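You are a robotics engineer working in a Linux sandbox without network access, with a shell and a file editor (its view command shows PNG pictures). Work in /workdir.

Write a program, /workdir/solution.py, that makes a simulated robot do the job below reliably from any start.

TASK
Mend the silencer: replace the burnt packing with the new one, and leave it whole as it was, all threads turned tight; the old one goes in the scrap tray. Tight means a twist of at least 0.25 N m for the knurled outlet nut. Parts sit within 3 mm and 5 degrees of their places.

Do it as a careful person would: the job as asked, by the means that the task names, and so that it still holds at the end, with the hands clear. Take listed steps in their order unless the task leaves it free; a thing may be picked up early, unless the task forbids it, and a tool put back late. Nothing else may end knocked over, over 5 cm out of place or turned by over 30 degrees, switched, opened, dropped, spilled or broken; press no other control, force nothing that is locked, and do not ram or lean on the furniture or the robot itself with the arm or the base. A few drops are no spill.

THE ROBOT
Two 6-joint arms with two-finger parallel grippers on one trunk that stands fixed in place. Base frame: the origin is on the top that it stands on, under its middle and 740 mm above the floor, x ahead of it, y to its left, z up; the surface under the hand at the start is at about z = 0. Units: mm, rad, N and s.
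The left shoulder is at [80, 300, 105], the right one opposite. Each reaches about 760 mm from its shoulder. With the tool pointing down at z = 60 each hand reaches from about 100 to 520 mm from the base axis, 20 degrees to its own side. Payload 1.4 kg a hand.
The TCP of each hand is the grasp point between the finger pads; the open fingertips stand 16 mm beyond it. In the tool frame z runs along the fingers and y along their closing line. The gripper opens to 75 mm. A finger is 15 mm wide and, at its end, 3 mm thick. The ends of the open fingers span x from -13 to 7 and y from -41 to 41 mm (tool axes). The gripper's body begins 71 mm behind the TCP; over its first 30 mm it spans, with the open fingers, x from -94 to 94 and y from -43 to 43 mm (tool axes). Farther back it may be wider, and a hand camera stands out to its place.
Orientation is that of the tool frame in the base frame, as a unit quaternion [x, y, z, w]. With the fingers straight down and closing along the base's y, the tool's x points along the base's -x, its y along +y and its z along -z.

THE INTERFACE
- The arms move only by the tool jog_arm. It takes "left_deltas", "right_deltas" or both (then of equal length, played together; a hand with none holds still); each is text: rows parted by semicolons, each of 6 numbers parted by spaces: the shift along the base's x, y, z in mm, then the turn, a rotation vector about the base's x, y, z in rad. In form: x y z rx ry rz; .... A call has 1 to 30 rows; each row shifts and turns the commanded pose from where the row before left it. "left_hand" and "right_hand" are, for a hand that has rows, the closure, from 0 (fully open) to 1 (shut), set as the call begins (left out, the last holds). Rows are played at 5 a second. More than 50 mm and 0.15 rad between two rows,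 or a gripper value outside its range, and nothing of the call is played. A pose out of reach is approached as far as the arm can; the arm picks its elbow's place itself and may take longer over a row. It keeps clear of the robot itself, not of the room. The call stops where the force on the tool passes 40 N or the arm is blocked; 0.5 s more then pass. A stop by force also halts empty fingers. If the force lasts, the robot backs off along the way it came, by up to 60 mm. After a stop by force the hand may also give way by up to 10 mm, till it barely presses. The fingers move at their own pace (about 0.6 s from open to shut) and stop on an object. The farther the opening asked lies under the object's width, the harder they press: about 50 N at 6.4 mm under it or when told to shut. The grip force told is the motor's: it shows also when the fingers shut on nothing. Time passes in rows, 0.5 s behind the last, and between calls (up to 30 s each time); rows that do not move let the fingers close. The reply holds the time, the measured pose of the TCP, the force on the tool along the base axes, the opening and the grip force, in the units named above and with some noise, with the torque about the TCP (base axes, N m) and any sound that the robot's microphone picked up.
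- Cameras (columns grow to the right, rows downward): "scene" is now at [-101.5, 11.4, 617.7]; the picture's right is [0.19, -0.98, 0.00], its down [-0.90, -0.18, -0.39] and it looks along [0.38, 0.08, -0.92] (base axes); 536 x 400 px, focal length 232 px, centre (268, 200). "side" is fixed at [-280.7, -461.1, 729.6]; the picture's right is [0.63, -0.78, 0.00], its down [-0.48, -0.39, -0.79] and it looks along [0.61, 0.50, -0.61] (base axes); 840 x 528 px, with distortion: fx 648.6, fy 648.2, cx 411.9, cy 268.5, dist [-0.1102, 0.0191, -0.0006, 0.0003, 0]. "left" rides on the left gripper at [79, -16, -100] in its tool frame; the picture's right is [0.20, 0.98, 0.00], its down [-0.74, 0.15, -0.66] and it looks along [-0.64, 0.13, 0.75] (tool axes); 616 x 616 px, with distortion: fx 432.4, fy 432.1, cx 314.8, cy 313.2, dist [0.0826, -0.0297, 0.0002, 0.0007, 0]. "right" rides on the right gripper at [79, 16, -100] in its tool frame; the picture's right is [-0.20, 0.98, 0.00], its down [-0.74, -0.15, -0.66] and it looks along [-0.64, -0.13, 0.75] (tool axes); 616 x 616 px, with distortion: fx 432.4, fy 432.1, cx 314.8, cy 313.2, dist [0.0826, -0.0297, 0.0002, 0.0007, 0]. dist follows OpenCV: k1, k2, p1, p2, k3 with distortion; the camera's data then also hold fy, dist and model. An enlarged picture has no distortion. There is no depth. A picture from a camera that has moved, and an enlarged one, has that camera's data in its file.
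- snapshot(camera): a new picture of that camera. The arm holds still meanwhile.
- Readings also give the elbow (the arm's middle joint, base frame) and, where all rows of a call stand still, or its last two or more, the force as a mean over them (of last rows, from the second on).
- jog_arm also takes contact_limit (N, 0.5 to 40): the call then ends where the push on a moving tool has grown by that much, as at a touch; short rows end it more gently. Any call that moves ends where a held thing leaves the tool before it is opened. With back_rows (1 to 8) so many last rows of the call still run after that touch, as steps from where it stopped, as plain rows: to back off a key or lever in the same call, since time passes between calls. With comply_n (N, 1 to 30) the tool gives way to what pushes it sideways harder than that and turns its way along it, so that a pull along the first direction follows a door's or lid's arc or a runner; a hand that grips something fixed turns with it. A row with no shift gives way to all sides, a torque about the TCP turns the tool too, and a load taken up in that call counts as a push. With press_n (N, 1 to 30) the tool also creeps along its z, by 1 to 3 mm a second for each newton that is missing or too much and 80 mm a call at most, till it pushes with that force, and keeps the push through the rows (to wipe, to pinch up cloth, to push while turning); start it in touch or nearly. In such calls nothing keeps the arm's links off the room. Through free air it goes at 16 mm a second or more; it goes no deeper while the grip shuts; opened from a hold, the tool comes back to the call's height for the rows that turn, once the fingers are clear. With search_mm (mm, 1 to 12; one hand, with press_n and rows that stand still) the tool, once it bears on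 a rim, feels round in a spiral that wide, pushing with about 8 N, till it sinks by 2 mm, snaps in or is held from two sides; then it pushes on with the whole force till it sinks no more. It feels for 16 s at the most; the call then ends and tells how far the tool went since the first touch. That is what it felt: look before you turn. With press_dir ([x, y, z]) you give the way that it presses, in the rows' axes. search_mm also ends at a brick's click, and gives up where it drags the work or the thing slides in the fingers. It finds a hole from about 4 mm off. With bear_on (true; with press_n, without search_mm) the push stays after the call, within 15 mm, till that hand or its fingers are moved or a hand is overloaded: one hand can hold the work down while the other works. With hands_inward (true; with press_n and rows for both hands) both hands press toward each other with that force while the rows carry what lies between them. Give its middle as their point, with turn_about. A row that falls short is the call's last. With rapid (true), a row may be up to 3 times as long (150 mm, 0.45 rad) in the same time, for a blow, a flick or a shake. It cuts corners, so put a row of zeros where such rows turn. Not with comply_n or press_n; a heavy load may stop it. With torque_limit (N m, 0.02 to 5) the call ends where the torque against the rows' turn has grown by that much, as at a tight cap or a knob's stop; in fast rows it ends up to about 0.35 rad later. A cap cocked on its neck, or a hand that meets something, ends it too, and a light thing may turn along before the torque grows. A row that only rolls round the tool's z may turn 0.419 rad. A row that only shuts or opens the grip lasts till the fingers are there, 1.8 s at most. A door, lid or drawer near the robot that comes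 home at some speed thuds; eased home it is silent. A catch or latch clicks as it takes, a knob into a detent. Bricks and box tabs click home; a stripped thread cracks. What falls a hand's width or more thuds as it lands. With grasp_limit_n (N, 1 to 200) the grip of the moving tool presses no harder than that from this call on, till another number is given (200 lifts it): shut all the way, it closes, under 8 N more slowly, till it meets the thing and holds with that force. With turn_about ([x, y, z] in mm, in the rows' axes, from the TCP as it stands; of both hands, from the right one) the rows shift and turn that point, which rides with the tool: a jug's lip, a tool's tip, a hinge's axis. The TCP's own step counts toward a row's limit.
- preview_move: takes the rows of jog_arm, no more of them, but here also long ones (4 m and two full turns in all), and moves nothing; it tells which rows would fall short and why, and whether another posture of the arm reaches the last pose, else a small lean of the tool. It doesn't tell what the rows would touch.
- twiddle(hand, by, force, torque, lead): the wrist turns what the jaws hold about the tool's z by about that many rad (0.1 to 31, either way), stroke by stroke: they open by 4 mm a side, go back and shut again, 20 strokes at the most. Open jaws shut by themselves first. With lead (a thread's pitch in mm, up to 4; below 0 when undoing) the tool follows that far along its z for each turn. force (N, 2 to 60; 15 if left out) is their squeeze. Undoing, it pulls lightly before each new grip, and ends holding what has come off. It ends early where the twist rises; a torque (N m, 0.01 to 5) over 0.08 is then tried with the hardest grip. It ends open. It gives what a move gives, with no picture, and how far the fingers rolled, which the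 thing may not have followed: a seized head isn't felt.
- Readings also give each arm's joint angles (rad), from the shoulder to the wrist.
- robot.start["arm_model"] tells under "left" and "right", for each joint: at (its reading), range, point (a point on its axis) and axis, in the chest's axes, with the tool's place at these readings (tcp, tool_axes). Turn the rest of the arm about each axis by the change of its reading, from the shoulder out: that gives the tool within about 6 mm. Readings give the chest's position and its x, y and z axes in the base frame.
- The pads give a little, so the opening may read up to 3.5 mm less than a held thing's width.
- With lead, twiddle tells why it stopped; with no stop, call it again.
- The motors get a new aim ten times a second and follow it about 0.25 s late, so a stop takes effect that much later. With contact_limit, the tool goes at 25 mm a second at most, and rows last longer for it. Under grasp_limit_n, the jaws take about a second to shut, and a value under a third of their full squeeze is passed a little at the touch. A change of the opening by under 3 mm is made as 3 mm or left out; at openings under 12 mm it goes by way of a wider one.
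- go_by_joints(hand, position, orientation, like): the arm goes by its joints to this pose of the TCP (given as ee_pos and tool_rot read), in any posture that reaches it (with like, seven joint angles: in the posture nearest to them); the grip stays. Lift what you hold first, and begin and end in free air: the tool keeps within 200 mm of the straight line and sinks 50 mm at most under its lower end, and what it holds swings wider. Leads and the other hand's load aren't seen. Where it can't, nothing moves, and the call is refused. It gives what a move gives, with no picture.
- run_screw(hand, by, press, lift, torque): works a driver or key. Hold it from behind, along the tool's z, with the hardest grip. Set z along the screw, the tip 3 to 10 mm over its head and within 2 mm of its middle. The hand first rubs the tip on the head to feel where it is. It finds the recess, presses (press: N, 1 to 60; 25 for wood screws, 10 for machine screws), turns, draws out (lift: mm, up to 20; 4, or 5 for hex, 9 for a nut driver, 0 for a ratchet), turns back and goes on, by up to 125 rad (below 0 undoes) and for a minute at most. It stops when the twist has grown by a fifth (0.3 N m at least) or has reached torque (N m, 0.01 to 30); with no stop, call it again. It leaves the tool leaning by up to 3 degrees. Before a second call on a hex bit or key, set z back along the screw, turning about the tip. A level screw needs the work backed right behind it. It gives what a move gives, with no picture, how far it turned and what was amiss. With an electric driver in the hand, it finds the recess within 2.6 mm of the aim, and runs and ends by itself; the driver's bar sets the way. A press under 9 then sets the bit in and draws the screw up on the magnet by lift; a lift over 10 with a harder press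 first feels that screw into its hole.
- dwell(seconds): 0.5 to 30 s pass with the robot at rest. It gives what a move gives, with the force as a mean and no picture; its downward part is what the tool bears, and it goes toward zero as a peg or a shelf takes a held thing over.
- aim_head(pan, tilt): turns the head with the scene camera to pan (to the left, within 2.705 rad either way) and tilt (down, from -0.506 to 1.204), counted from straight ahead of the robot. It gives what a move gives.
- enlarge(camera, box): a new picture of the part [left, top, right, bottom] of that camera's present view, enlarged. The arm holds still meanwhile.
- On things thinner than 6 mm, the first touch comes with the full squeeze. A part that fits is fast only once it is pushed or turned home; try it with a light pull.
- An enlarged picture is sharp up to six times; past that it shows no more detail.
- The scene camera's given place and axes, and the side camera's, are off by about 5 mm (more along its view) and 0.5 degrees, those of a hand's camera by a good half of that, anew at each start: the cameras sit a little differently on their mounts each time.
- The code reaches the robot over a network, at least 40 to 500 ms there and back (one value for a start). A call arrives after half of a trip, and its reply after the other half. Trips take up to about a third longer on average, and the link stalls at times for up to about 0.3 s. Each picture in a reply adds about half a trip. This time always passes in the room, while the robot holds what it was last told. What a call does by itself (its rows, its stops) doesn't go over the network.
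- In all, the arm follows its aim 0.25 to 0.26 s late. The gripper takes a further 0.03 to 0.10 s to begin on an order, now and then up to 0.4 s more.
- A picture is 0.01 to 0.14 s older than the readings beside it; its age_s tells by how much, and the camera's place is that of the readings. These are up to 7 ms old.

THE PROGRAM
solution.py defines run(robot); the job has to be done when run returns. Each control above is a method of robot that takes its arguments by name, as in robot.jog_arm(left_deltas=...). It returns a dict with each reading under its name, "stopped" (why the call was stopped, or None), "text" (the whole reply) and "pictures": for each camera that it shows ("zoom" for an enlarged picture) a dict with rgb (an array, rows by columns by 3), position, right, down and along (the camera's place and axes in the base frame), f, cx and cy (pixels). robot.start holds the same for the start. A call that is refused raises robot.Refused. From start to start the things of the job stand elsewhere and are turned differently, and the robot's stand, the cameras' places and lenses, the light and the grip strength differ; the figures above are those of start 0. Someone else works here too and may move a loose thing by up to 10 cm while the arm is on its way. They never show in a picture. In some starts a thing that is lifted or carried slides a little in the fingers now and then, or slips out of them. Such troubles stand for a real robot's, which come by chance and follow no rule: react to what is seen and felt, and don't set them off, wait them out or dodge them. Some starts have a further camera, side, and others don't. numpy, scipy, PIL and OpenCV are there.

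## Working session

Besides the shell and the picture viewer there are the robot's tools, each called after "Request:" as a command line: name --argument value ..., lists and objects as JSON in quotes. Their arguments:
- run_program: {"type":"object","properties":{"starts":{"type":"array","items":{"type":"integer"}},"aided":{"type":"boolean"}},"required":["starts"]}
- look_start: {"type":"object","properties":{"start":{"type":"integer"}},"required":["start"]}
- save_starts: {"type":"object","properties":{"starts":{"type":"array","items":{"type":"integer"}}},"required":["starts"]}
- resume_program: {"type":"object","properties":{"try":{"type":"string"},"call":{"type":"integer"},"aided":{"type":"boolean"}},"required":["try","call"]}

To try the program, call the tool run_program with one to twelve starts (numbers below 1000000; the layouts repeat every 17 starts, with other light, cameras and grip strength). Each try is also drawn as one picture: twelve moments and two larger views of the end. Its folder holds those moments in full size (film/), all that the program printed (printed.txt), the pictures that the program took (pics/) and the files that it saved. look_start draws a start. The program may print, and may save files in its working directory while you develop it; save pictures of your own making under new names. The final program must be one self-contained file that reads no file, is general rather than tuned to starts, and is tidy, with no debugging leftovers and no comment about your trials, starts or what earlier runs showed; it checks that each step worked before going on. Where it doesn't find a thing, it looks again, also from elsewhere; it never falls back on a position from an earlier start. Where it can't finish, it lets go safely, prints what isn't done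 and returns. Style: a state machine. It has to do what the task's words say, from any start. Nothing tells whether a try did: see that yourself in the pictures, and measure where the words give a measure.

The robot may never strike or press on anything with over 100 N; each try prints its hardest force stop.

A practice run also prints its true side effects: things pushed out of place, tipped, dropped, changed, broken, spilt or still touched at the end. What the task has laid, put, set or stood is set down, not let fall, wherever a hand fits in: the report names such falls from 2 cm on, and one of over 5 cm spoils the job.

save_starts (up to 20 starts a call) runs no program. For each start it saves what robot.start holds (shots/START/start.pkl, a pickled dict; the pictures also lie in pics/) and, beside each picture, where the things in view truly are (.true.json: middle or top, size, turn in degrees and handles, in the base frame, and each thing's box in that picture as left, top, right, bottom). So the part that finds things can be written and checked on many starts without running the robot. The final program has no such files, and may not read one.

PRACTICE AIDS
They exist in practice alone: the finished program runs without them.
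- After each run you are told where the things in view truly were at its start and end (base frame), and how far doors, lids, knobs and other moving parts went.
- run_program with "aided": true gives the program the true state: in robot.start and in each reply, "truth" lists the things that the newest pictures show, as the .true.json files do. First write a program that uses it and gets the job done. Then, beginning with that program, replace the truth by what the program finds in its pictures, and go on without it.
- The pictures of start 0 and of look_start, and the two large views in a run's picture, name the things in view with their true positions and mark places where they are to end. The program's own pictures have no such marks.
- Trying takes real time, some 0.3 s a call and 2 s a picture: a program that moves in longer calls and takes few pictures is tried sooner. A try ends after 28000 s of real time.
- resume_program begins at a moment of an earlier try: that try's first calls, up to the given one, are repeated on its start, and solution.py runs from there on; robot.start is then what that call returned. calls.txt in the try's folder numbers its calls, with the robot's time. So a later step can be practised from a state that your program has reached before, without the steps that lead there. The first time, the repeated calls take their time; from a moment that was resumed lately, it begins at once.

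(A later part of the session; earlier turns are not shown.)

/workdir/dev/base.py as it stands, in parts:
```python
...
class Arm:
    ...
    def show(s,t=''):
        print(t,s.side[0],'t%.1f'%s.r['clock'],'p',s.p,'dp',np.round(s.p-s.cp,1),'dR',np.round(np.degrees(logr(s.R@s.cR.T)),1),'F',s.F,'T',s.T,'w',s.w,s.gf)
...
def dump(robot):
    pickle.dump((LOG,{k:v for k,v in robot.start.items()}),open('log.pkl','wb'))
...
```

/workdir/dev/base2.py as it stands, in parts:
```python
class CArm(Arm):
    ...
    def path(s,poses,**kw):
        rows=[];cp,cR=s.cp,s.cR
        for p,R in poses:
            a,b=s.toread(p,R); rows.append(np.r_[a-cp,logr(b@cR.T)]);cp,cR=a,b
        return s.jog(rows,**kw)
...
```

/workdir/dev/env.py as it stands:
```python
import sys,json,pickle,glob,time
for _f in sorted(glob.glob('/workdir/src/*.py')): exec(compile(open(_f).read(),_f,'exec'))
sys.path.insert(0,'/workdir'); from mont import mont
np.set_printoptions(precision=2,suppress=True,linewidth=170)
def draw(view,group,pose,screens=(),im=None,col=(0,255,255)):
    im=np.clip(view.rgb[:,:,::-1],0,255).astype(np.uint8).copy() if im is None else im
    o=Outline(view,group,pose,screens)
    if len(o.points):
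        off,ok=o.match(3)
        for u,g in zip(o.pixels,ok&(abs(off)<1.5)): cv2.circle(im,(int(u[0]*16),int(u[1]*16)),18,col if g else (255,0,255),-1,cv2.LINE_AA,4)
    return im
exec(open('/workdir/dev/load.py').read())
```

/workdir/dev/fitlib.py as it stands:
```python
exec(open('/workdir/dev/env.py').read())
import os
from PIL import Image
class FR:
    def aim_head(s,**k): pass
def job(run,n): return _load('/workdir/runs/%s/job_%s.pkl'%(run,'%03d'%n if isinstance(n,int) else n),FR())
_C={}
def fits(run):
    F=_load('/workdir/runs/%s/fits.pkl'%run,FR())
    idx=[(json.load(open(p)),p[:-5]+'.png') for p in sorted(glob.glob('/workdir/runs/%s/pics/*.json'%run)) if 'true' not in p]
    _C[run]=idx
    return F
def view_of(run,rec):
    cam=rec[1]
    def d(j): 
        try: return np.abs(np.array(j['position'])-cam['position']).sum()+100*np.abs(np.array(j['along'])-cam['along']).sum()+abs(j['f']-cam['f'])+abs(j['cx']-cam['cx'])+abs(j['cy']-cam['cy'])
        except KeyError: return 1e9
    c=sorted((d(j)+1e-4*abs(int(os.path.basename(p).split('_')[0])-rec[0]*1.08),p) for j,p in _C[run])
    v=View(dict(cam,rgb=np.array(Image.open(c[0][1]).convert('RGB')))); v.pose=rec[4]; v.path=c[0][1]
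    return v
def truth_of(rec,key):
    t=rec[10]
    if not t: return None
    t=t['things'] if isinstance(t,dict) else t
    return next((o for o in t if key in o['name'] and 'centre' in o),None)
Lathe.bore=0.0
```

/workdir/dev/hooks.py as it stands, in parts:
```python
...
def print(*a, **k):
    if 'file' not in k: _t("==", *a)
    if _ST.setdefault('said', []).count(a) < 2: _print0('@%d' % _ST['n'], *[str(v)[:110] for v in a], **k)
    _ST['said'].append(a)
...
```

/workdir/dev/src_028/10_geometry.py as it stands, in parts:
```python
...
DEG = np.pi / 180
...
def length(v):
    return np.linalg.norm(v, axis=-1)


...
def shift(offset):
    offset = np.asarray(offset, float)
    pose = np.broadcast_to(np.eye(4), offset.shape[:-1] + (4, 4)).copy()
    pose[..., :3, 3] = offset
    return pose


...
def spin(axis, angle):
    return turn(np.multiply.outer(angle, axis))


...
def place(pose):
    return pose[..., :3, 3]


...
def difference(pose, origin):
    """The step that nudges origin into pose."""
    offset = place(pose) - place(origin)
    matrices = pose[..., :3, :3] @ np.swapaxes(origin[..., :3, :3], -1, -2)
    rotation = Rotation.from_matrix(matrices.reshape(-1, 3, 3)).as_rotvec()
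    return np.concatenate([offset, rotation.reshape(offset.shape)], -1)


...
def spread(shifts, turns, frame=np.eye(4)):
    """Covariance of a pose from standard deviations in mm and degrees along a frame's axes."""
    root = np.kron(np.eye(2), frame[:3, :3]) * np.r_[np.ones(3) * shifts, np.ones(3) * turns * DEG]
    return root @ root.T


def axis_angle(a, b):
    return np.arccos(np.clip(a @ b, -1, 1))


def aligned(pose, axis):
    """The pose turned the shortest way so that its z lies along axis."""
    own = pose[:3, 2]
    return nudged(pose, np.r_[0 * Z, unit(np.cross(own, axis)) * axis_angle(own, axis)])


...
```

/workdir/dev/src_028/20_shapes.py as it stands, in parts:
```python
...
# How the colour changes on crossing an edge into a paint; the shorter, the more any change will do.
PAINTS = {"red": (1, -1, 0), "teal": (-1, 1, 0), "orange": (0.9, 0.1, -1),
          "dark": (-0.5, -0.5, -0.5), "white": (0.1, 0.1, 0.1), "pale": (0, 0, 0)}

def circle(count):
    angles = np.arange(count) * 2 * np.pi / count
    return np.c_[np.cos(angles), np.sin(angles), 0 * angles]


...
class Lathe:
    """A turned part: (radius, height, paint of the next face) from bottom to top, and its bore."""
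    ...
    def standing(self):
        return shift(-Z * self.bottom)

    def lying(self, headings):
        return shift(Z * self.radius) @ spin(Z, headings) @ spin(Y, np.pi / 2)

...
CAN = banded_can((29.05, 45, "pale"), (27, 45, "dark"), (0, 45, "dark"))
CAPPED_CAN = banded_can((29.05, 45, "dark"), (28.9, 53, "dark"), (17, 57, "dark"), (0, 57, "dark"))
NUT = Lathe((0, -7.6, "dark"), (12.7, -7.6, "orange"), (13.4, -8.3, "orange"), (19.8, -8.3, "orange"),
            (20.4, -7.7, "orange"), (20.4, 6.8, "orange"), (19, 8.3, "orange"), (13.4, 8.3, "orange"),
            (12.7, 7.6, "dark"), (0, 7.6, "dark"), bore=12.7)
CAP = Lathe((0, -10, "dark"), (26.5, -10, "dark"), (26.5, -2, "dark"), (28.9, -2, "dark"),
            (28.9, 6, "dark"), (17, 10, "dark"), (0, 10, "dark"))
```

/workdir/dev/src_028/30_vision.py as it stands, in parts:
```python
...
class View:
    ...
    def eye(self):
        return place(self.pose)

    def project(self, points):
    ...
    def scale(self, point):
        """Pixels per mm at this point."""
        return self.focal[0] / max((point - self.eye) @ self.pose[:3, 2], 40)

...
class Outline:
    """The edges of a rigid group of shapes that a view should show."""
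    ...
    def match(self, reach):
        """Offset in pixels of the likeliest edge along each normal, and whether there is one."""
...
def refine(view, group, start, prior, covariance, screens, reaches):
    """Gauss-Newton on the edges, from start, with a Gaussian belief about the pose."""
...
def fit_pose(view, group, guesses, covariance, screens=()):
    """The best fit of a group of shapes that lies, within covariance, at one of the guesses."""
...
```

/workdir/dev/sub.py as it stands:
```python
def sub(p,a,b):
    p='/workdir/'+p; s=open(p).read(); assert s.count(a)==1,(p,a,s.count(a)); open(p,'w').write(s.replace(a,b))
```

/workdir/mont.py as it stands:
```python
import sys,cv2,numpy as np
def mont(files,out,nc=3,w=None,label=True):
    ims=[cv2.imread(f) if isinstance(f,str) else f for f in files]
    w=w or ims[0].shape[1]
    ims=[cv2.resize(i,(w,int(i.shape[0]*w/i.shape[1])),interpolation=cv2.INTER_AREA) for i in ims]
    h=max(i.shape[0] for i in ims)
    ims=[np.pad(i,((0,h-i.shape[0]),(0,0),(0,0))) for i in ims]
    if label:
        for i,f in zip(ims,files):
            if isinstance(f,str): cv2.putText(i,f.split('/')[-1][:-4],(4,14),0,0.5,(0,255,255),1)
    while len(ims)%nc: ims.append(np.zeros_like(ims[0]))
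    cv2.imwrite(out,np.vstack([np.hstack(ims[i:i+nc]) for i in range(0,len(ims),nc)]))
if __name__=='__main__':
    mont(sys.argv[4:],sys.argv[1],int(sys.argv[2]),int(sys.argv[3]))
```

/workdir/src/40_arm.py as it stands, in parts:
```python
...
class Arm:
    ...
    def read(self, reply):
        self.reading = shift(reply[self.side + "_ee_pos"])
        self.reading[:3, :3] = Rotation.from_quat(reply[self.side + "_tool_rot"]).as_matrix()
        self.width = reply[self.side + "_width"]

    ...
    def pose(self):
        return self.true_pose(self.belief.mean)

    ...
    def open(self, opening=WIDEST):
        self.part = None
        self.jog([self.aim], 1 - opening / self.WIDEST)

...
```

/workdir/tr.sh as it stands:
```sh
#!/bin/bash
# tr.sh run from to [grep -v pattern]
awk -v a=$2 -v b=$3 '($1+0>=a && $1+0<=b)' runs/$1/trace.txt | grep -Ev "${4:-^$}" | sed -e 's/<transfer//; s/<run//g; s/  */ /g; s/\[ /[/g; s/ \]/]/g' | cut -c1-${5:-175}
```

```bash
cd /workdir && python3 mont.py view/a.png 3 500 runs/030_start64/o156.jpg runs/030_start64/o318.jpg runs/030_start64/o328.jpg runs/030_start64/o358.jpg runs/030_start64/o364.jpg runs/030_start64/o247.jpg && echo ok; ./tr.sh 030_start64 233 262 "fit Fix|fit Tra|fit new|fit nut|fit old" 170 | grep -E "fit cap|fit can" | head -20
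```

```text
ok
233 440.7 fit cap recognise<confirm<keep_track s0.72 n54 at [410.8 90.1 8.6] tilt 5.0 d [0. -0.1 -0. 0.2 -0.2 0.] 
237 452.9 fit can sight<reach_for<pick_up s0.36 n109 at [398.1 222.1 27.8] tilt 90.4 d [-8.2 1.1 -1.4 -0.4 -0. -5.3] 
244 461.7 fit can recognise<find<keep_track s0.87 n184 at [406.5 221.2 28.9] tilt 90.0 d 
246 461.7 fit can recognise<check_cap<update s0.87 n183 at [406.7 221.3 28.7] tilt 89.9 d [0.1 0.1 -0.2 0.1 0. 0.1] 
246 461.7 fit cap check_cap<update<survey s0.00 n23 at [397. 267.3 28.8] tilt 89.9 d [0. 0. 0. 0. 0. -0.] 
246 461.7 fit cap check_cap<update<survey s0.36 n42 at [416.3 175.2 28.6] tilt 90.3 d [0. -0.1 0. 0.1 0. -0.] 
247 461.7 fit cap recognise<confirm<keep_track s0.77 n53 at [410.8 90.1 8.5] tilt 5.0 d [0. -0.1 -0.1 0. -0.3 -0.] 
251 475.1 fit can sight<reach_for<pick_up s0.70 n161 at [402.8 218.9 23.2] tilt 88.9 d [-3.7 -2.3 -5.8 1. 0.4 -0.9] 
253 476.8 fit can sight<reach_for<pick_up s0.65 n156 at [403.4 216.6 22.5] tilt 89.0 d [0.6 -2.3 -0.7 -0.1 0. 0.] 
255 479.4 fit can sight<reach_for<pick_up s0.65 n116 at [404. 216.2 23.1] tilt 88.9 d [0.6 -0.3 0.6 0.1 0. 0.1] 
260 485.8 fit can measure_grip<look<lift s0.62 n96 at [404.6 217.1 37.6] tilt 88.2 d [-0.4 -0.2 0.7 0.2 0.1 -0.5] 
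260 485.8 fit can measure_grip<look<lift s0.62 n96 at [404.6 217.1 37.6] tilt 88.2 d [-0.4 -0.2 0.7 0.2 0.1 -0.5] 
260 485.8 fit can measure_grip<look<lift s0.53 n72 at [403.4 223.5 19.8] tilt 55.5 d 
262 488.9 fit can measure_grip<look<lift s0.66 n96 at [403.6 216.8 68.] tilt 88.8 d [-0.1 0.3 0.4 -0.3 -0.1 0.3] 
```

View /workdir/view/a.png

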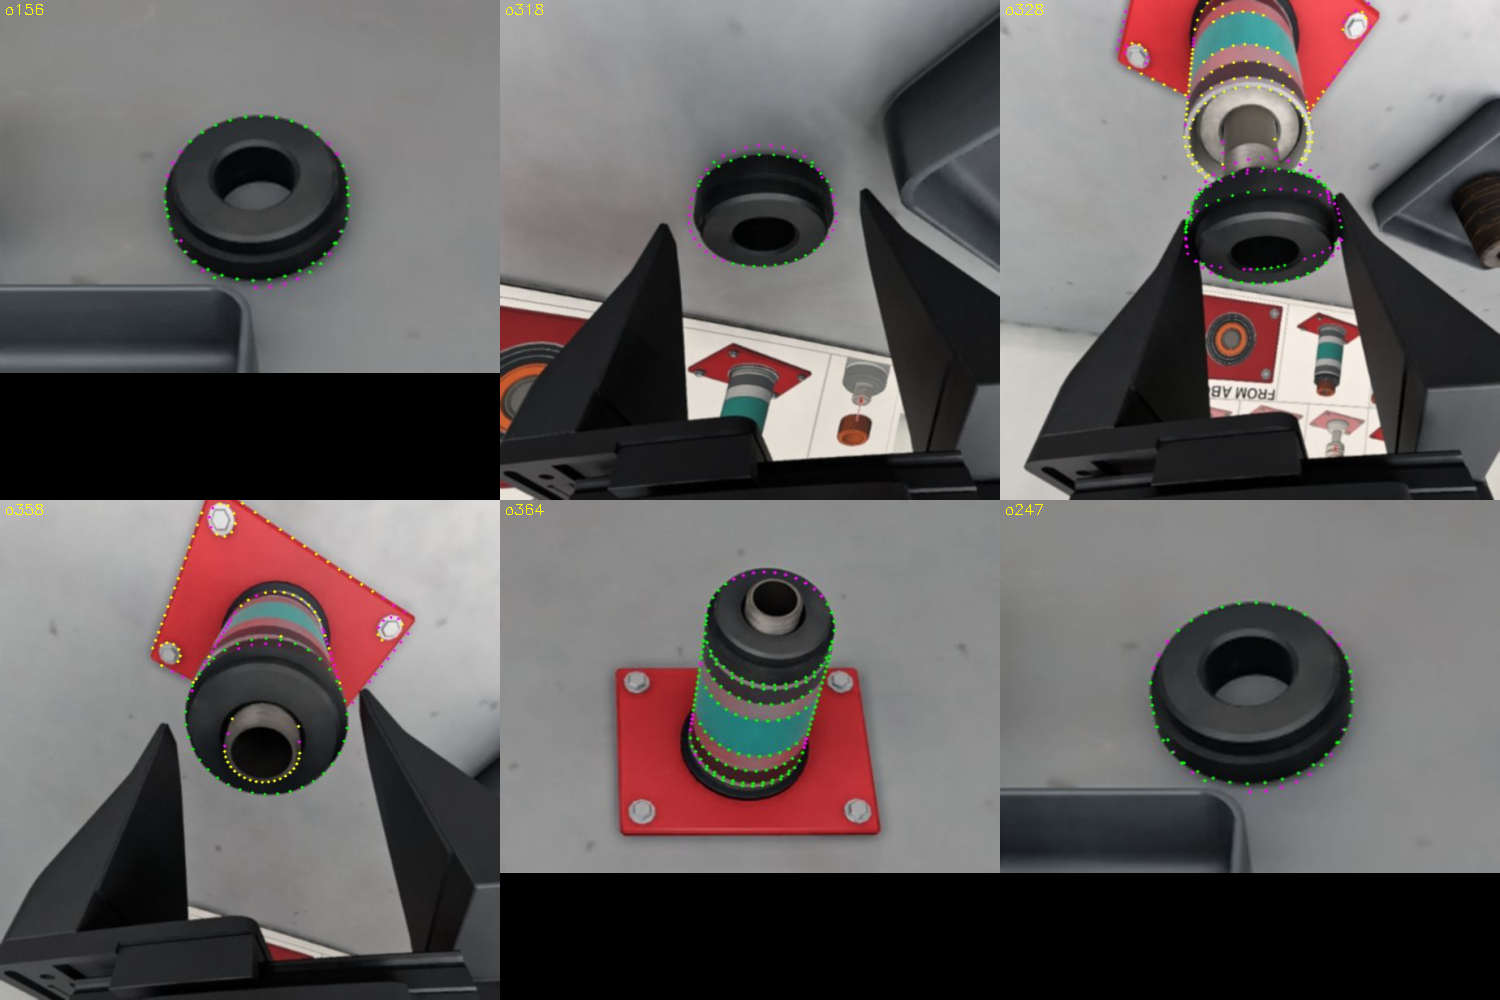

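```bash
cd /workdir && cat > dev/cap.py <<'E'
exec(open('/workdir/dev/fitlib.py').read())
PAINTS = {"shade": (0, 0, 0), **PAINTS}
run = '030_start64'; F = fits(run)
def cap(rs=26.3, c=1.8, sh=-2.0, rb=13.2, cb=1.5, R=28.9, top=6.0):
    return Lathe((0, -10 + cb, "shade"), (rb, -10 + cb, "dark"), (rb + cb, -10, "dark"), (rs - c, -10, "shade"), (rs, -10 + c, "dark"), (rs, sh, "shade"), (R, sh, "dark"),
             (R, top, "dark"), (17, 10, "dark"), (rb, 10, "shade"), (0, 10, "dark"), bore=rb)
if __name__ == '__main__':
    tiles = []
    for n in (247, 318, 326):
        rec = [r for r in F if r[0] == n and r[2] == 'cap'][0]; v = view_of(run, rec)
        g = [(cap(), np.eye(4))]
        guess = aligned(rec[9].pose, Z) @ spin(X, np.pi)
        f = fit_pose(v, g, [guess], spread([4, 4, 3], [2, 2, 2]), rec[8])
        print(n, f.score, f.count, place(f.pose), axis_angle(f.pose[:3, 2], Z) / DEG)
        o = Outline(v, g, f.pose, rec[8]); c = v.project(place(f.pose)); h = 38 * v.scale(place(f.pose)); k = 700 / (2 * h)
        raw = np.array(Image.open(v.path).convert('RGB'))[:, :, ::-1]
        raw = (255 * (raw / 255.) ** 0.6).astype(np.uint8)
        im = cv2.warpAffine(raw, np.array([[k, 0, -k * (c[0] - h)], [0, k, -k * (c[1] - h)]]), (700, 700), flags=cv2.INTER_CUBIC)
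        off, ok = o.match(3)
        for u, good in zip((o.pixels - c + h) * k, ok & (abs(off) < 1.3)): cv2.circle(im, (int(u[0]), int(u[1])), 2, (0, 255, 0) if good else (255, 0, 255), -1)
        tiles.append(im)
    cv2.imwrite('/workdir/view/a.png', np.hstack(tiles))
E
python3 dev/cap.py
```

```text
247 0.7619047619047619 147 [412.1   90.42   9.63] 179.60499927559388
318 0.7538461538461538 130 [410.7   93.81   8.47] 179.83766495316434
326 0.7333333333333333 120 [409.83  94.75  55.41] 179.6226537208344
```

View /workdir/view/a.png

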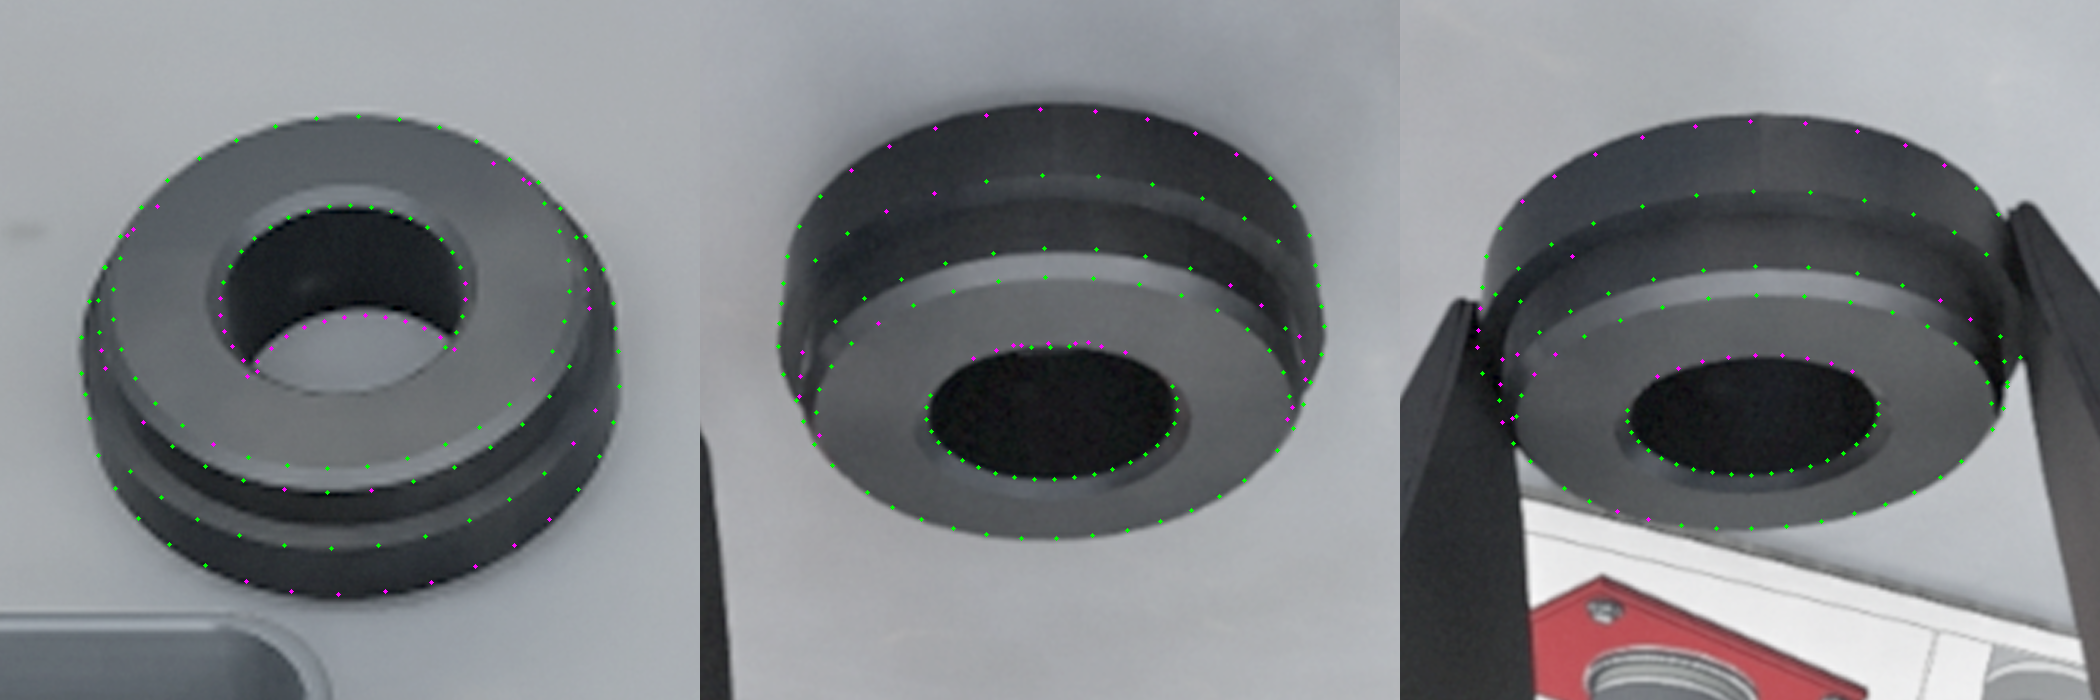

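```bash
cd /workdir && cat > dev/cap2.py <<'E'
__name__ = 'x'
exec(open('/workdir/dev/cap.py').read())
recs = [[r for r in F if r[0] == n and r[2] == 'cap'][0] for n in (247, 314, 316, 318, 326, 330)]
views = [view_of(run, r) for r in recs]
poses = [fit_pose(v, [(cap(top=7), np.eye(4))], [aligned(r[9].pose, Z) @ spin(X, np.pi)], spread([4, 4, 3], [5, 5, 2]), r[8]).pose for r, v in zip(recs, views)]
def total(**p):
    s = []
    for r, v, P in zip(recs, views, poses):
        g = [(cap(**p), np.eye(4))]
        f = refine(v, g, P, P, spread(2, 2), r[8], (4, 3, 2.5)); o = Outline(v, g, f.pose, r[8]); off, ok = o.match(3)
        s.append(np.mean(ok * np.exp(-(off / 0.9) ** 2)))
    return np.mean(s)
p = dict(rs=26.3, c=1.8, sh=-2.0, rb=13.2, cb=1.5, R=28.9, top=7.0); best = total(**p)
for step in (0.4, 0.4, 0.2):
    for k in p:
        for d in (step, -step):
            q = dict(p); q[k] += d; t = total(**q)
            if t > best: p, best = q, t; break
    print(round(best, 3), {k: round(v, 2) for k, v in p.items()})
E
python3 dev/cap2.py; ./tr.sh 030_start67 287 400 "fit Fix|fit Tra|fit new|fit nut|fit old" 150 | grep "fit cap" | awk '{print}' | grep -E "at \[4[0-9][0-9]\.[0-9]* 4" | head
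```

```text
0.671 {'rs': 26.3, 'c': 1.8, 'sh': -2.0, 'rb': 12.8, 'cb': 1.5, 'R': 28.9, 'top': 7.0}
0.675 {'rs': 26.3, 'c': 1.8, 'sh': -1.6, 'rb': 12.8, 'cb': 1.5, 'R': 28.9, 'top': 7.0}
0.749 {'rs': 26.3, 'c': 1.6, 'sh': -1.8, 'rb': 13.0, 'cb': 1.3, 'R': 29.1, 'top': 7.0}
317 564.1 fit cap recognise<find<keep_track s0.68 n25 at [420.4 435.2 9.8] tilt 0.2 d cap[423, 432, 10]/0
322 564.1 fit cap recognise<find<keep_track s0.77 n26 at [423.6 437.8 6.7] tilt 1.5 d cap[423, 432, 10]/0
355 610.1 fit cap recognise<find<keep_track s0.72 n25 at [420.2 435.1 9.9] tilt 0.1 d cap[423, 432, 10]/0
360 610.1 fit cap recognise<find<keep_track s0.81 n26 at [422.1 436.7 8.2] tilt 1.4 d cap[423, 432, 10]/0
```

```bash
cd /workdir && cat > dev/cap3.py <<'E'
exec(open('/workdir/dev/fitlib.py').read())
PAINTS = {"shade": (0, 0, 0), **PAINTS}
def cap(top=7.0, rt=17.0, rb=13.0):
    return Lathe((0, -8.6, "shade"), (13, -8.6, "dark"), (14.4, -10, "dark"), (24.7, -10, "shade"), (26.3, -8.4, "dark"), (26.3, -2, "shade"), (29, -2, "dark"),
             (29, top, "shade"), (rt, 10, "dark"), (rb, 10, "shade"), (0, 10, "dark"), bore=13)
tiles = []
for run, pick in (('030_start66', 0), ('030_start68', 1), ('030_start72', 0)):
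    F = fits(run)
    rs = [r for r in F if r[2] == 'cap' and r[3].startswith('check_cap') and r[9].pose[2, 3] < 100 and r[9].score > 0.5]
    rec = rs[pick]
    if run.endswith('72'):
        r2 = [r for r in F if r[2] == 'can' and r[3].startswith('sight')][1]; v = view_of(run, r2); guess = r2[9].pose @ shift(47 * Z); screens = r2[8] + [(CAN, r2[9].pose)]
    else:
        v = view_of(run, rec); guess = rec[9].pose; screens = rec[8]
    g = [(cap(), np.eye(4))]
    f = fit_pose(v, g, [guess], spread(0.3, 0.3), screens)
    print(f.score, f.count)
    o = Outline(v, g, f.pose, screens); c = v.project(place(f.pose)); h = 38 * v.scale(place(f.pose)); k = 600 / (2 * h)
    raw = np.array(Image.open(v.path).convert('RGB'))[:, :, ::-1]
    raw = (255 * (raw / 255.) ** 0.6).astype(np.uint8)
    im = cv2.warpAffine(raw, np.array([[k, 0, -k * (c[0] - h)], [0, k, -k * (c[1] - h)]]), (600, 600), flags=cv2.INTER_CUBIC)
    off, ok = o.match(3)
    for u, good in zip((o.pixels - c + h) * k, ok & (abs(off) < 1.3)): cv2.circle(im, (int(u[0]), int(u[1])), 2, (0, 255, 0) if good else (255, 0, 255), -1)
    tiles.append(im)
cv2.imwrite('/workdir/view/a.png', np.hstack(tiles))
E
python3 dev/cap3.py
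```

```text
0.4330708661417323 127
0.4921875 128
0.8958333333333334 48
```

View /workdir/view/a.png

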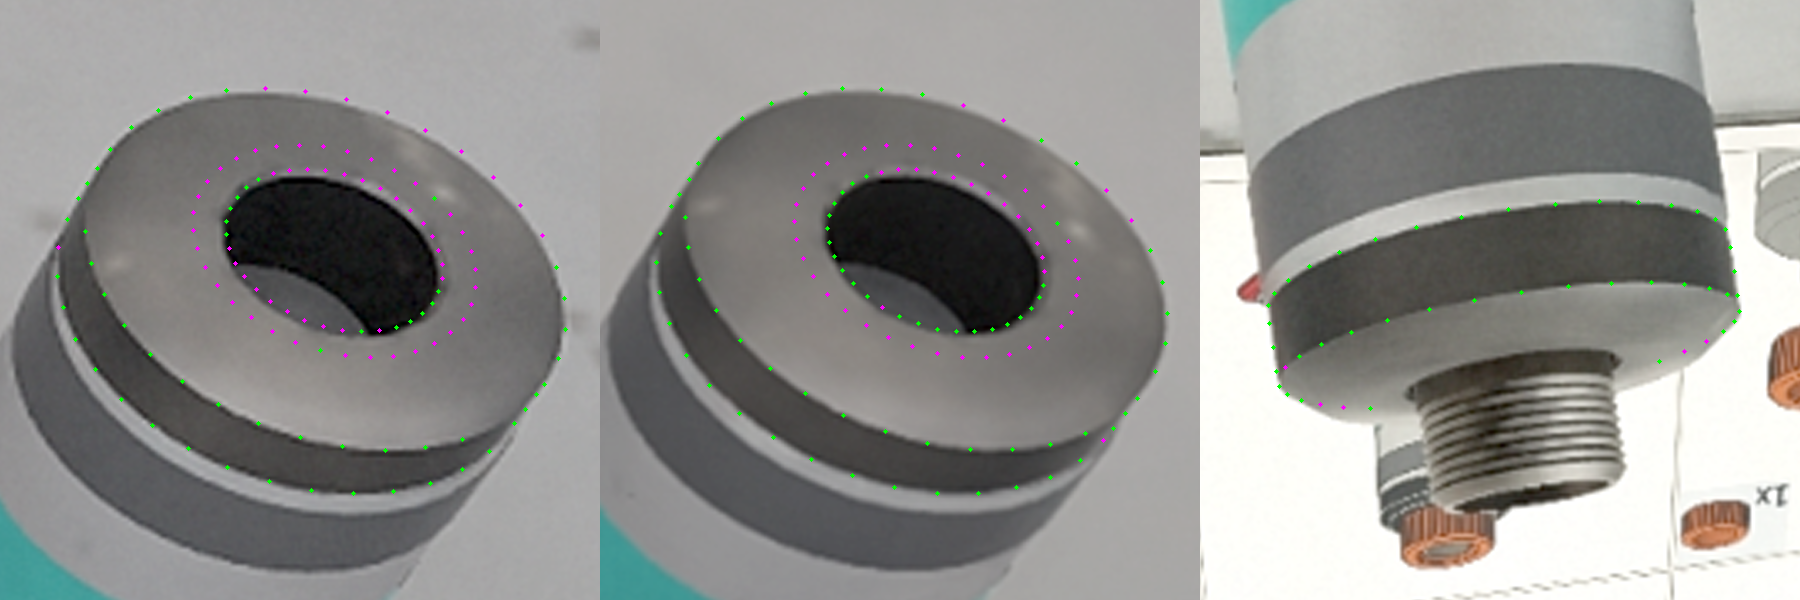

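```bash
cd /workdir && python3 - <<'E'
import sys; sys.path.insert(0,'dev')
from sub import sub
sub('src/20_shapes.py','''PAINTS = {"red": (1, -1, 0), "teal": (-1, 1, 0), "orange": (0.9, 0.1, -1),
          "dark"''','''# Where two paints meet, the one that comes first here counts.
PAINTS = {"shade": (0, 0, 0), "red": (1, -1, 0), "teal": (-1, 1, 0), "orange": (0.9, 0.1, -1),
          "dark"''')
sub('src/20_shapes.py','''CAP = Lathe((0, -10, "dark"), (26.5, -10, "dark"), (26.5, -2, "dark"), (28.9, -2, "dark"),
            (28.9, 6, "dark"), (17, 10, "dark"), (0, 10, "dark"))''','''CAP = Lathe((0, -8.6, "dark"), (13, -8.6, "shade"), (14.4, -10, "shade"), (24.7, -10, "dark"),
            (26.3, -8.4, "dark"), (26.3, -2, "shade"), (29, -2, "dark"), (29, 7, "shade"), (13.7, 10, "shade"),
            (13, 9.3, "dark"), (0, 9.3, "dark"), bore=13)''')
sub('src/20_shapes.py','''NUT = Lathe((0, -7.6, "dark"),''','''NUT = Lathe((0, -7.6, "shade"),''')
sub('src/20_shapes.py','''(12.7, 7.6, "dark"), (0, 7.6, "dark"), bore=12.7)''','''(12.7, 7.6, "shade"), (0, 7.6, "shade"), bore=12.7)''')
E
cat > dev/ab.py <<'E'
exec(open('/workdir/dev/fitlib.py').read())
from multiprocessing import Pool
import collections
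kind = sys.argv[1]
def one(run):
    out = []
    try: F = fits(run)
    except Exception as e: return out
    for r in F:
        if r[2] != kind: continue
        who = r[3].split('<')[0] + ('<' + r[3].split('<')[1] if r[3].startswith('recog') else '')
        if who == 'measure_grip' and (len(r[6]) > 1 or r[7][:3, :3].trace() > 10): continue
        v = view_of(run, r); f = fit_pose(v, r[5], r[6], r[7], r[8]); t = truth_of(r, kind)
        out.append((run, r[0], who, r[9].score, r[9].count, f.score, f.count, difference(f.pose, r[9].pose), place(f.pose), axis_angle(f.pose[:3, 2], Z) / DEG, t and (t['centre'], t['tilt'])))
    return out
runs = [os.path.basename(r) for p in sys.argv[2:] for r in sorted(glob.glob('/workdir/runs/%s*' % p))]
with Pool(4) as p: R = sum(p.map(one, runs), [])
pickle.dump(R, open('/tmp/ab_%s.pkl' % kind, 'wb'))
G = collections.defaultdict(list)
for r in R: G[r[2], r[3] > 0.55].append(r)
for k, g in sorted(G.items()):
    a = np.array([[r[3], r[5], length(r[7][:3]), length(r[7][3:5]) / DEG] for r in g])
    print(k, len(g), 'old', np.percentile(a[:, 0], [0, 10, 50, 100]), 'new', np.percentile(a[:, 1], [0, 10, 50, 100]), 'mm', np.percentile(a[:, 2], [50, 95]), 'deg', np.percentile(a[:, 3], [50, 95]))
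E
nproc; export OMP_NUM_THREADS=1 OPENBLAS_NUM_THREADS=1; time python3 dev/ab.py cap 026 028 030_start6[3-6] 030_start6[89] 030_start7; time python3 dev/ab.py nut 026 030_start63 030_start70 030_start74 030_start65
```

```text
2
('check_cap', False) 9 old [0.   0.   0.12 0.4 ] new [0.   0.   0.25 0.3 ] mm [0.02 0.86] deg [0.   0.14]
('check_cap', True) 301 old [0.65 0.95 0.97 1.  ] new [0.61 0.86 0.88 1.  ] mm [0.58 0.67] deg [0.76 1.31]
('measure_grip', False) 6 old [0.46 0.47 0.53 0.55] new [0.41 0.43 0.46 0.5 ] mm [0.8 2. ] deg [1.35 1.67]
('measure_grip', True) 8 old [0.56 0.57 0.6  0.8 ] new [0.38 0.43 0.5  0.54] mm [0.36 1.42] deg [1.67 1.81]
('recognise<confirm', True) 4 old [0.72 0.72 0.72 0.77] new [0.46 0.46 0.47 0.48] mm [0.55 0.56] deg [0.51 0.58]
('recognise<find', False) 4 old [0.18 0.2  0.24 0.38] new [0.17 0.22 0.35 0.54] mm [11.32 55.36] deg [0.29 3.19]
('recognise<find', True) 2 old [0.59 0.61 0.67 0.74] new [0.86 0.86 0.87 0.87] mm [3.8  3.97] deg [179.4  179.78]
('sight', False) 3 old [0.46 0.46 0.47 0.49] new [0.5  0.51 0.53 0.55] mm [1.39 1.52] deg [0.61 0.83]
('sight', True) 1 old [1. 1. 1. 1.] new [0.71 0.71 0.71 0.71] mm [1.46 1.46] deg [0.13 0.13]
('measure_grip', False) 33 old [0.14 0.33 0.49 0.55] new [0.27 0.38 0.53 0.68] mm [0.04 0.44] deg [0.09 0.68]
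('measure_grip', True) 234 old [0.56 0.61 0.81 0.98] new [0.57 0.62 0.84 0.99] mm [0.08 0.4 ] deg [0.04 0.37]
('recognise<confirm', False) 2 old [0.54 0.54 0.54 0.55] new [0.59 0.59 0.6  0.6 ] mm [0.22 0.27] deg [0.67 0.8 ]
('recognise<confirm', True) 124 old [0.56 0.59 0.89 0.98] new [0.58 0.61 0.91 0.99] mm [0.21 0.72] deg [0.34 0.74]
('recognise<find', False) 7 old [0.27 0.32 0.4  0.55] new [0.38 0.41 0.48 0.61] mm [ 2.36 14.28] deg [ 0.29 63.63]
('recognise<find', True) 19 old [0.56 0.57 0.59 0.61] new [0.56 0.57 0.6  0.77] mm [ 0.53 19.35] deg [ 0.11 90.74]
('recognise<find_on_core', True) 3 old [0.83 0.86 0.97 0.99] new [0.87 0.88 0.91 1.  ] mm [0.06 0.13] deg [0.21 0.26]
('sight', False) 7 old [0.1  0.13 0.34 0.5 ] new [0.1  0.18 0.34 0.5 ] mm [0.   1.71] deg [0.   0.07]
('sight', True) 552 old [0.56 0.84 0.94 1.  ] new [0.56 0.82 0.93 1.  ] mm [0.07 0.24] deg [0.03 0.14]
real	0m30.103s
user	0m49.402s
sys	0m1.048s

real	1m28.293s
user	2m51.900s
sys	0m1.707s
```

```bash
cd /workdir && cat > dev/show.py <<'E'
exec(open('/workdir/dev/fitlib.py').read())
def tile(v, g, pose, screens, mm=30, size=500):
    o = Outline(v, g, pose, screens); c = v.project(place(pose)); h = mm * v.scale(place(pose)); k = size / (2 * h)
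    raw = np.array(Image.open(v.path).convert('RGB'))[:, :, ::-1]
    im = cv2.warpAffine(np.ascontiguousarray(raw), np.array([[k, 0, -k * (c[0] - h)], [0, k, -k * (c[1] - h)]]), (size, size), flags=cv2.INTER_CUBIC)
    if len(o.points):
        off, ok = o.match(2.5); tol = max(1.0, 0.45 * v.scale(place(pose)))
        for u, a, b in zip((o.pixels - c + h) * k, ok, abs(off) < tol): cv2.circle(im, (int(u[0]), int(u[1])), 2, (0, 255, 0) if a and b else (255, 0, 255) if a else (255, 0, 0), -1)
    return im
if __name__ == '__main__':
    kind = sys.argv[1]; tiles = []
    for a in sys.argv[2:]:
        run, n = a.split(':'); r = [r for r in fits(run) if r[0] == int(n) and r[2] == kind][0]; v = view_of(run, r)
        f = fit_pose(v, r[5], r[6], r[7], r[8]); print(a, r[3], '%.2f -> %.2f n%d' % (r[9].score, f.score, f.count), place(f.pose))
        tiles.append(tile(v, r[5], f.pose, r[8], r[5][0][0].span + 8))
    while len(tiles) % 3: tiles.append(0 * tiles[0])
    cv2.imwrite('/workdir/view/a.png', np.vstack([np.hstack(tiles[i:i + 3]) for i in range(0, len(tiles), 3)]))
E
python3 dev/show.py nut 030_start63:157 030_start70:149 030_start63:147 030_start74:345 030_start70:137 030_start65:253
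```

```text
030_start63:157 recognise<find<keep_track 0.57 -> 0.66 n77 [ 316.47 -368.4    20.37]
030_start70:149 recognise<find<keep_track 0.40 -> 0.43 n81 [ 369.51 -415.1    20.33]
030_start63:147 measure_grip<look<sink 0.63 -> 0.63 n54 [ 341.03 -376.79   16.49]
030_start74:345 measure_grip<look<pass_gate 0.33 -> 0.35 n68 [296.16  48.55 132.39]
030_start70:137 measure_grip<look<steer 0.59 -> 0.59 n49 [ 331.94 -399.59   26.21]
030_start65:253 measure_grip<look<pass_gate 0.57 -> 0.57 n54 [242.4    2.87 148.73]
```

View /workdir/view/a.png

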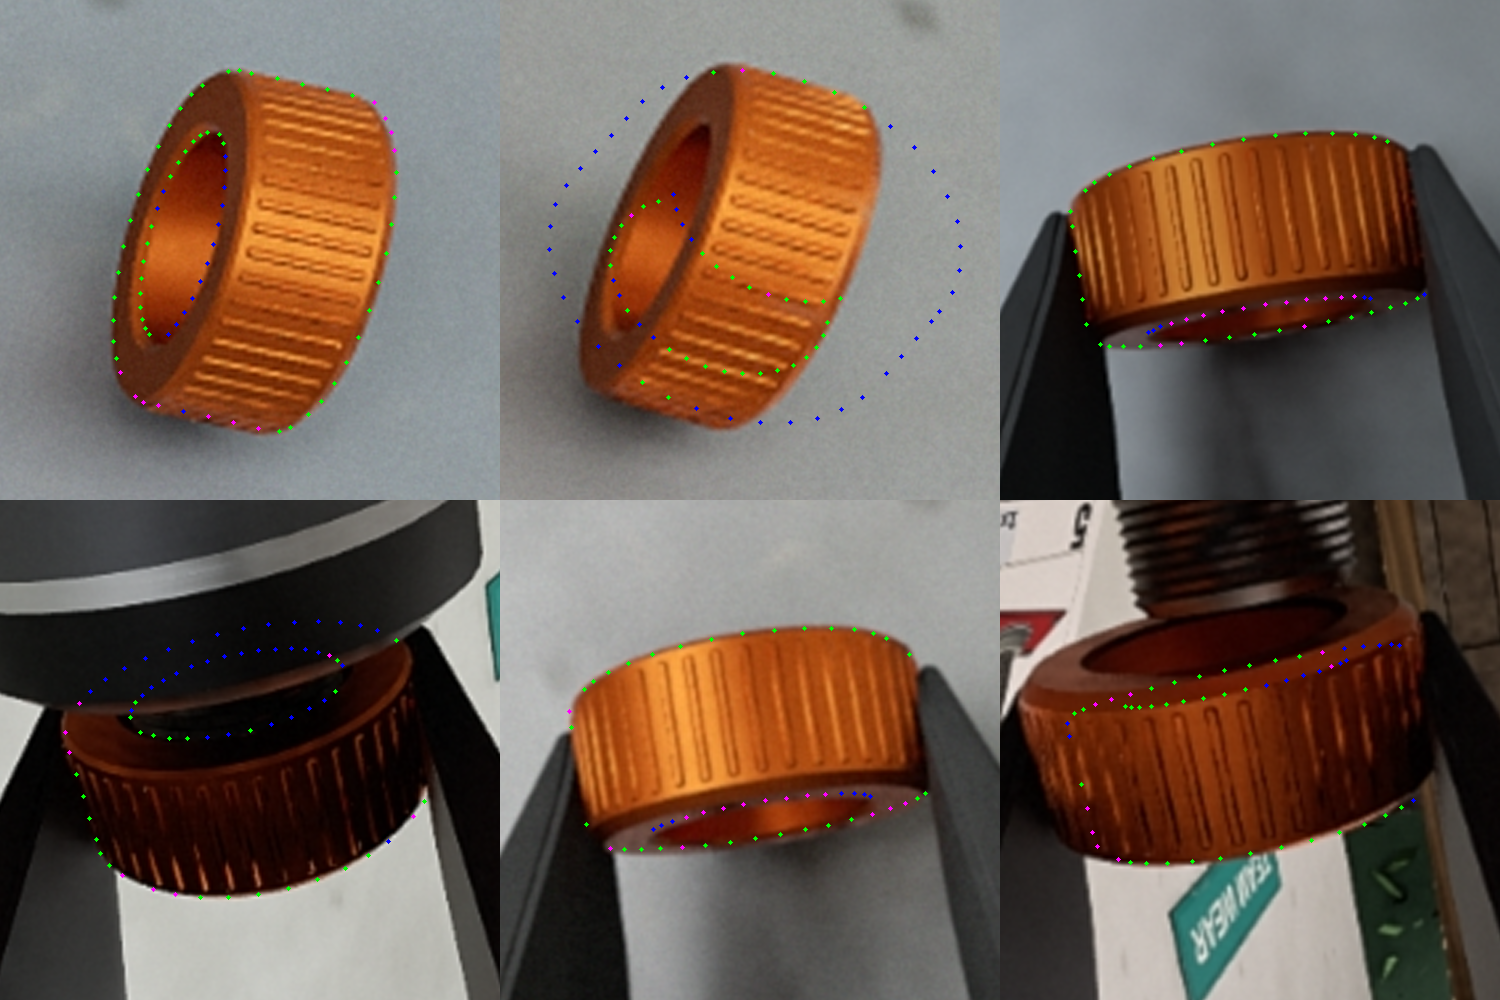

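```bash
cd /workdir && cat > dev/dir.py <<'E'
exec(open('/workdir/dev/fitlib.py').read())
from multiprocessing import Pool
def one(run):
    out = []; F = fits(run); seen = set()
    for r in F:
        if r[2] != 'nut' or not r[3].startswith('recognise<') or 'core' in r[3]: continue
        p = place(r[9].pose); key = tuple((p / 5).round())
        if key in seen or r[9].score < 0.3: continue
        seen.add(key); v = view_of(run, r); g = r[5]; base = shift(p * (X + Y)); C = spread([12, 12, 1], [1, 1, 14])
        up = fit_pose(v, g, [base @ NUT.standing()], C, r[8]); dn = fit_pose(v, g, [base @ shift(Z * NUT.top) @ spin(X, np.pi)], C, r[8])
        l1 = fit_pose(v, g, base @ NUT.lying(np.arange(9) * np.pi / 9), C, r[8]); l2 = fit_pose(v, g, [l1.pose @ spin(X, np.pi)], spread([3, 3, 1], [1, 1, 5]), r[8])
        l3 = fit_pose(v, g, base @ NUT.lying(np.arange(18) * np.pi / 9), C, r[8])
        t = truth_of(r, 'nut') or next((truth_of(q, 'nut') for q in F if q[0] > r[0] and truth_of(q, 'nut')), None)
        out.append('%s %d %s up %.2f dn %.2f ly %.2f %.2f all %.2f truth %s' % (run[4:], r[0], p.round(), up.score, dn.score, l1.score, l2.score, l3.score, t and (np.round(t['centre']).tolist(), t['tilt'])))
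    return out
runs = [os.path.basename(r) for p in sys.argv[1:] for r in sorted(glob.glob('/workdir/runs/%s*' % p))]
with Pool(2) as p: print('\n'.join(sum(p.map(one, runs), [])))
E
export OMP_NUM_THREADS=1 OPENBLAS_NUM_THREADS=1; time python3 dev/dir.py 030_start63 030_start65 030_start66 030_start70 030_start72 030_start73 030_start74 028_start61 026_start4[0-4]
```

```text
start63 125 [ 343. -374.    8.] up 0.89 dn 0.72 ly 0.64 0.42 all 0.61 truth ([344.0, -377.0, 9.0], 0)
start63 157 [ 316. -368.   20.] up 0.40 dn 0.37 ly 0.66 0.81 all 0.81 truth ([317.0, -372.0, 21.0], 90)
start63 158 [576. 312.   8.] up 0.48 dn 0.48 ly 0.45 0.48 all 0.46 truth ([317.0, -372.0, 21.0], 90)
start63 159 [596.   7.  20.] up 0.44 dn 0.49 ly 0.59 0.64 all 0.63 truth ([317.0, -372.0, 21.0], 90)
start63 162 [578. 312.   8.] up 0.39 dn 0.48 ly 0.51 0.49 all 0.46 truth ([317.0, -372.0, 21.0], 90)
start63 185 [595.   9.  20.] up 0.52 dn 0.51 ly 0.63 0.62 all 0.63 truth ([317.0, -372.0, 21.0], 90)
start65 119 [270. 448.   9.] up 0.95 dn 0.72 ly 0.47 0.67 all 0.65 truth ([271.0, 452.0, 9.0], 0)
start65 153 [431. -42.  18.] up 0.36 dn 0.37 ly 0.65 0.87 all 0.87 truth ([431.0, -39.0, 21.0], 90)
start65 186 [ 326. -179.   21.] up 0.42 dn 0.44 ly 0.74 0.84 all 0.84 truth ([329.0, -177.0, 21.0], 90)
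start65 432 [ 312. -191.   17.] up 0.40 dn 0.41 ly 0.83 0.68 all 0.83 truth ([312.0, -187.0, 21.0], 90)
start66 141 [ 344. -135.    8.] up 0.93 dn 0.99 ly 0.35 0.34 all 0.35 truth ([347.0, -138.0, 9.0], 180)
start66 440 [ 349. -245.   20.] up 0.36 dn 0.40 ly 0.83 0.68 all 0.83 truth ([352.0, -248.0, 21.0], 90)
start70 117 [ 336. -398.    8.] up 0.90 dn 0.72 ly 0.67 0.55 all 0.67 truth ([331.0, -403.0, 9.0], 0)
start70 149 [ 369. -413.   20.] up 0.32 dn 0.33 ly 0.42 0.41 all 0.42 truth ([364.0, -418.0, 21.0], 90)
start70 150 [661. 373.  20.] up 0.41 dn 0.39 ly 0.47 0.44 all 0.47 truth ([364.0, -418.0, 21.0], 90)
start70 151 [560.  84.  20.] up 0.57 dn 0.55 ly 0.57 0.62 all 0.65 truth ([364.0, -418.0, 21.0], 90)
start72 130 [ 349. -284.    8.] up 0.93 dn 0.77 ly 0.38 0.38 all 0.38 truth ([353.0, -291.0, 9.0], 0)
start72 325 [ 344. -283.    8.] up 0.94 dn 0.75 ly 0.36 0.34 all 0.36 truth ([348.0, -290.0, 9.0], 0)
start73 125 [ 345. -240.    8.] up 0.93 dn 0.71 ly 0.37 0.38 all 0.38 truth ([354.0, -239.0, 9.0], 0)
start73 157 [ 345. -240.    7.] up 0.93 dn 0.72 ly 0.38 0.35 all 0.38 truth ([354.0, -239.0, 9.0], 0)
start73 317 [ 406. -238.    9.] up 0.92 dn 0.73 ly 0.52 0.39 all 0.52 truth None
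start73 348 [402. -96.   8.] up 0.89 dn 0.62 ly 0.39 0.43 all 0.39 truth None
start74 130 [144. -82.  11.] up 0.97 dn 0.68 ly 0.35 0.36 all 0.35 truth ([139.0, -80.0, 9.0], 0)
start74 163 [375. 499.  21.] up 0.36 dn 0.35 ly 0.56 0.53 all 0.60 truth ([369.0, 500.0, 21.0], 90)
start74 312 [150. -79.  21.] up 0.40 dn 0.40 ly 0.82 0.77 all 0.82 truth ([144.0, -77.0, 21.0], 90)
start74 382 [144. -90.  24.] up 0.36 dn 0.36 ly 0.86 0.72 all 0.86 truth ([140.0, -89.0, 21.0], 90)
start61 131 [305. -99.   8.] up 0.89 dn 0.98 ly 0.38 0.35 all 0.34 truth ([307.0, -105.0, 21.0], 180)
start61 445 [ 331. -191.    9.] up 0.92 dn 0.95 ly 0.38 0.41 all 0.41 truth ([333.0, -197.0, 23.0], 180)
start61 692 [298. 465.   8.] up 0.79 dn 0.90 ly 0.53 0.63 all 0.67 truth ([298.0, 459.0, 24.0], 180)
start40 132 [139. -86.  11.] up 0.85 dn 0.67 ly 0.38 0.32 all 0.38 truth ([139.0, -84.0, 9.0], 0)
start41 120 [ 318. -441.   10.] up 0.96 dn 0.79 ly 0.69 0.65 all 0.69 truth ([311.0, -441.0, 9.0], 0)
start42 117 [283. 505.   9.] up 0.95 dn 0.76 ly 0.54 0.51 all 0.52 truth ([286.0, 507.0, 9.0], 0)
start43 125 [ 348. -244.    8.] up 0.94 dn 0.72 ly 0.36 0.37 all 0.36 truth ([349.0, -242.0, 9.0], 0)
start43 370 [ 348. -244.    7.] up 0.93 dn 0.68 ly 0.38 0.37 all 0.38 truth None
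start44 132 [ 332. -206.   10.] up 0.92 dn 0.64 ly 0.33 0.37 all 0.37 truth ([325.0, -201.0, 9.0], 0)
real	1m9.562s
user	2m12.693s
sys	0m2.400s
```

```bash
cd /workdir && cat > dev/one.py <<'E'
__name__ = 'x'
exec(open('/workdir/dev/show.py').read())
tiles = []
for run, n in (('030_start70', 149), ('030_start74', 163)):
    r = [r for r in fits(run) if r[0] == n and r[2] == 'nut'][0]; v = view_of(run, r); p = place(r[9].pose)
    print('guess', place(r[6][0]), 'scale', v.scale(p))
    R = []
    for h in np.arange(18) * np.pi / 9:
        f = fit_pose(v, r[5], [shift(p * (X + Y)) @ NUT.lying(h)], spread([12, 12, 1], [1, 1, 14]), r[8]); R.append(f)
    print(np.round([f.score for f in R], 2)); f = max(R, key=lambda f: f.score); print(place(f.pose), f.pose[:3, 2])
    tiles.append(tile(v, r[5], f.pose, r[8]))
    f = fit_pose(v, r[5], [f.pose], spread([12, 12, 8], [4, 4, 14]), r[8]); print(f.score, place(f.pose), f.pose[:3, 2])
    tiles.append(tile(v, r[5], f.pose, r[8]))
cv2.imwrite('/workdir/view/a.png', np.hstack(tiles))
E
python3 dev/one.py
```

```text
guess [ 380.  -420.     8.3] scale 3.846364203679561
[0.42 0.42 0.32 0.62 0.62 0.38 0.41 0.43 0.37 0.31 0.38 0.35 0.74 0.74 0.4  0.37 0.42 0.36]
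[ 369.62 -412.5    20.49] [-0.37 -0.93 -0.01]
0.7377049180327869 [ 368.59 -411.58   21.82] [-0.37 -0.93 -0.01]
guess [374.73 500.    20.82] scale 4.147199708080629
[0.36 0.37 0.39 0.49 0.29 0.53 0.55 0.56 0.27 0.34 0.35 0.37 0.42 0.33 0.6  0.6  0.53 0.31]
[375.66 498.27  20.46] [ 0.54 -0.84  0.01]
0.6129032258064516 [374.78 497.34  21.55] [ 0.54 -0.84  0.01]
```

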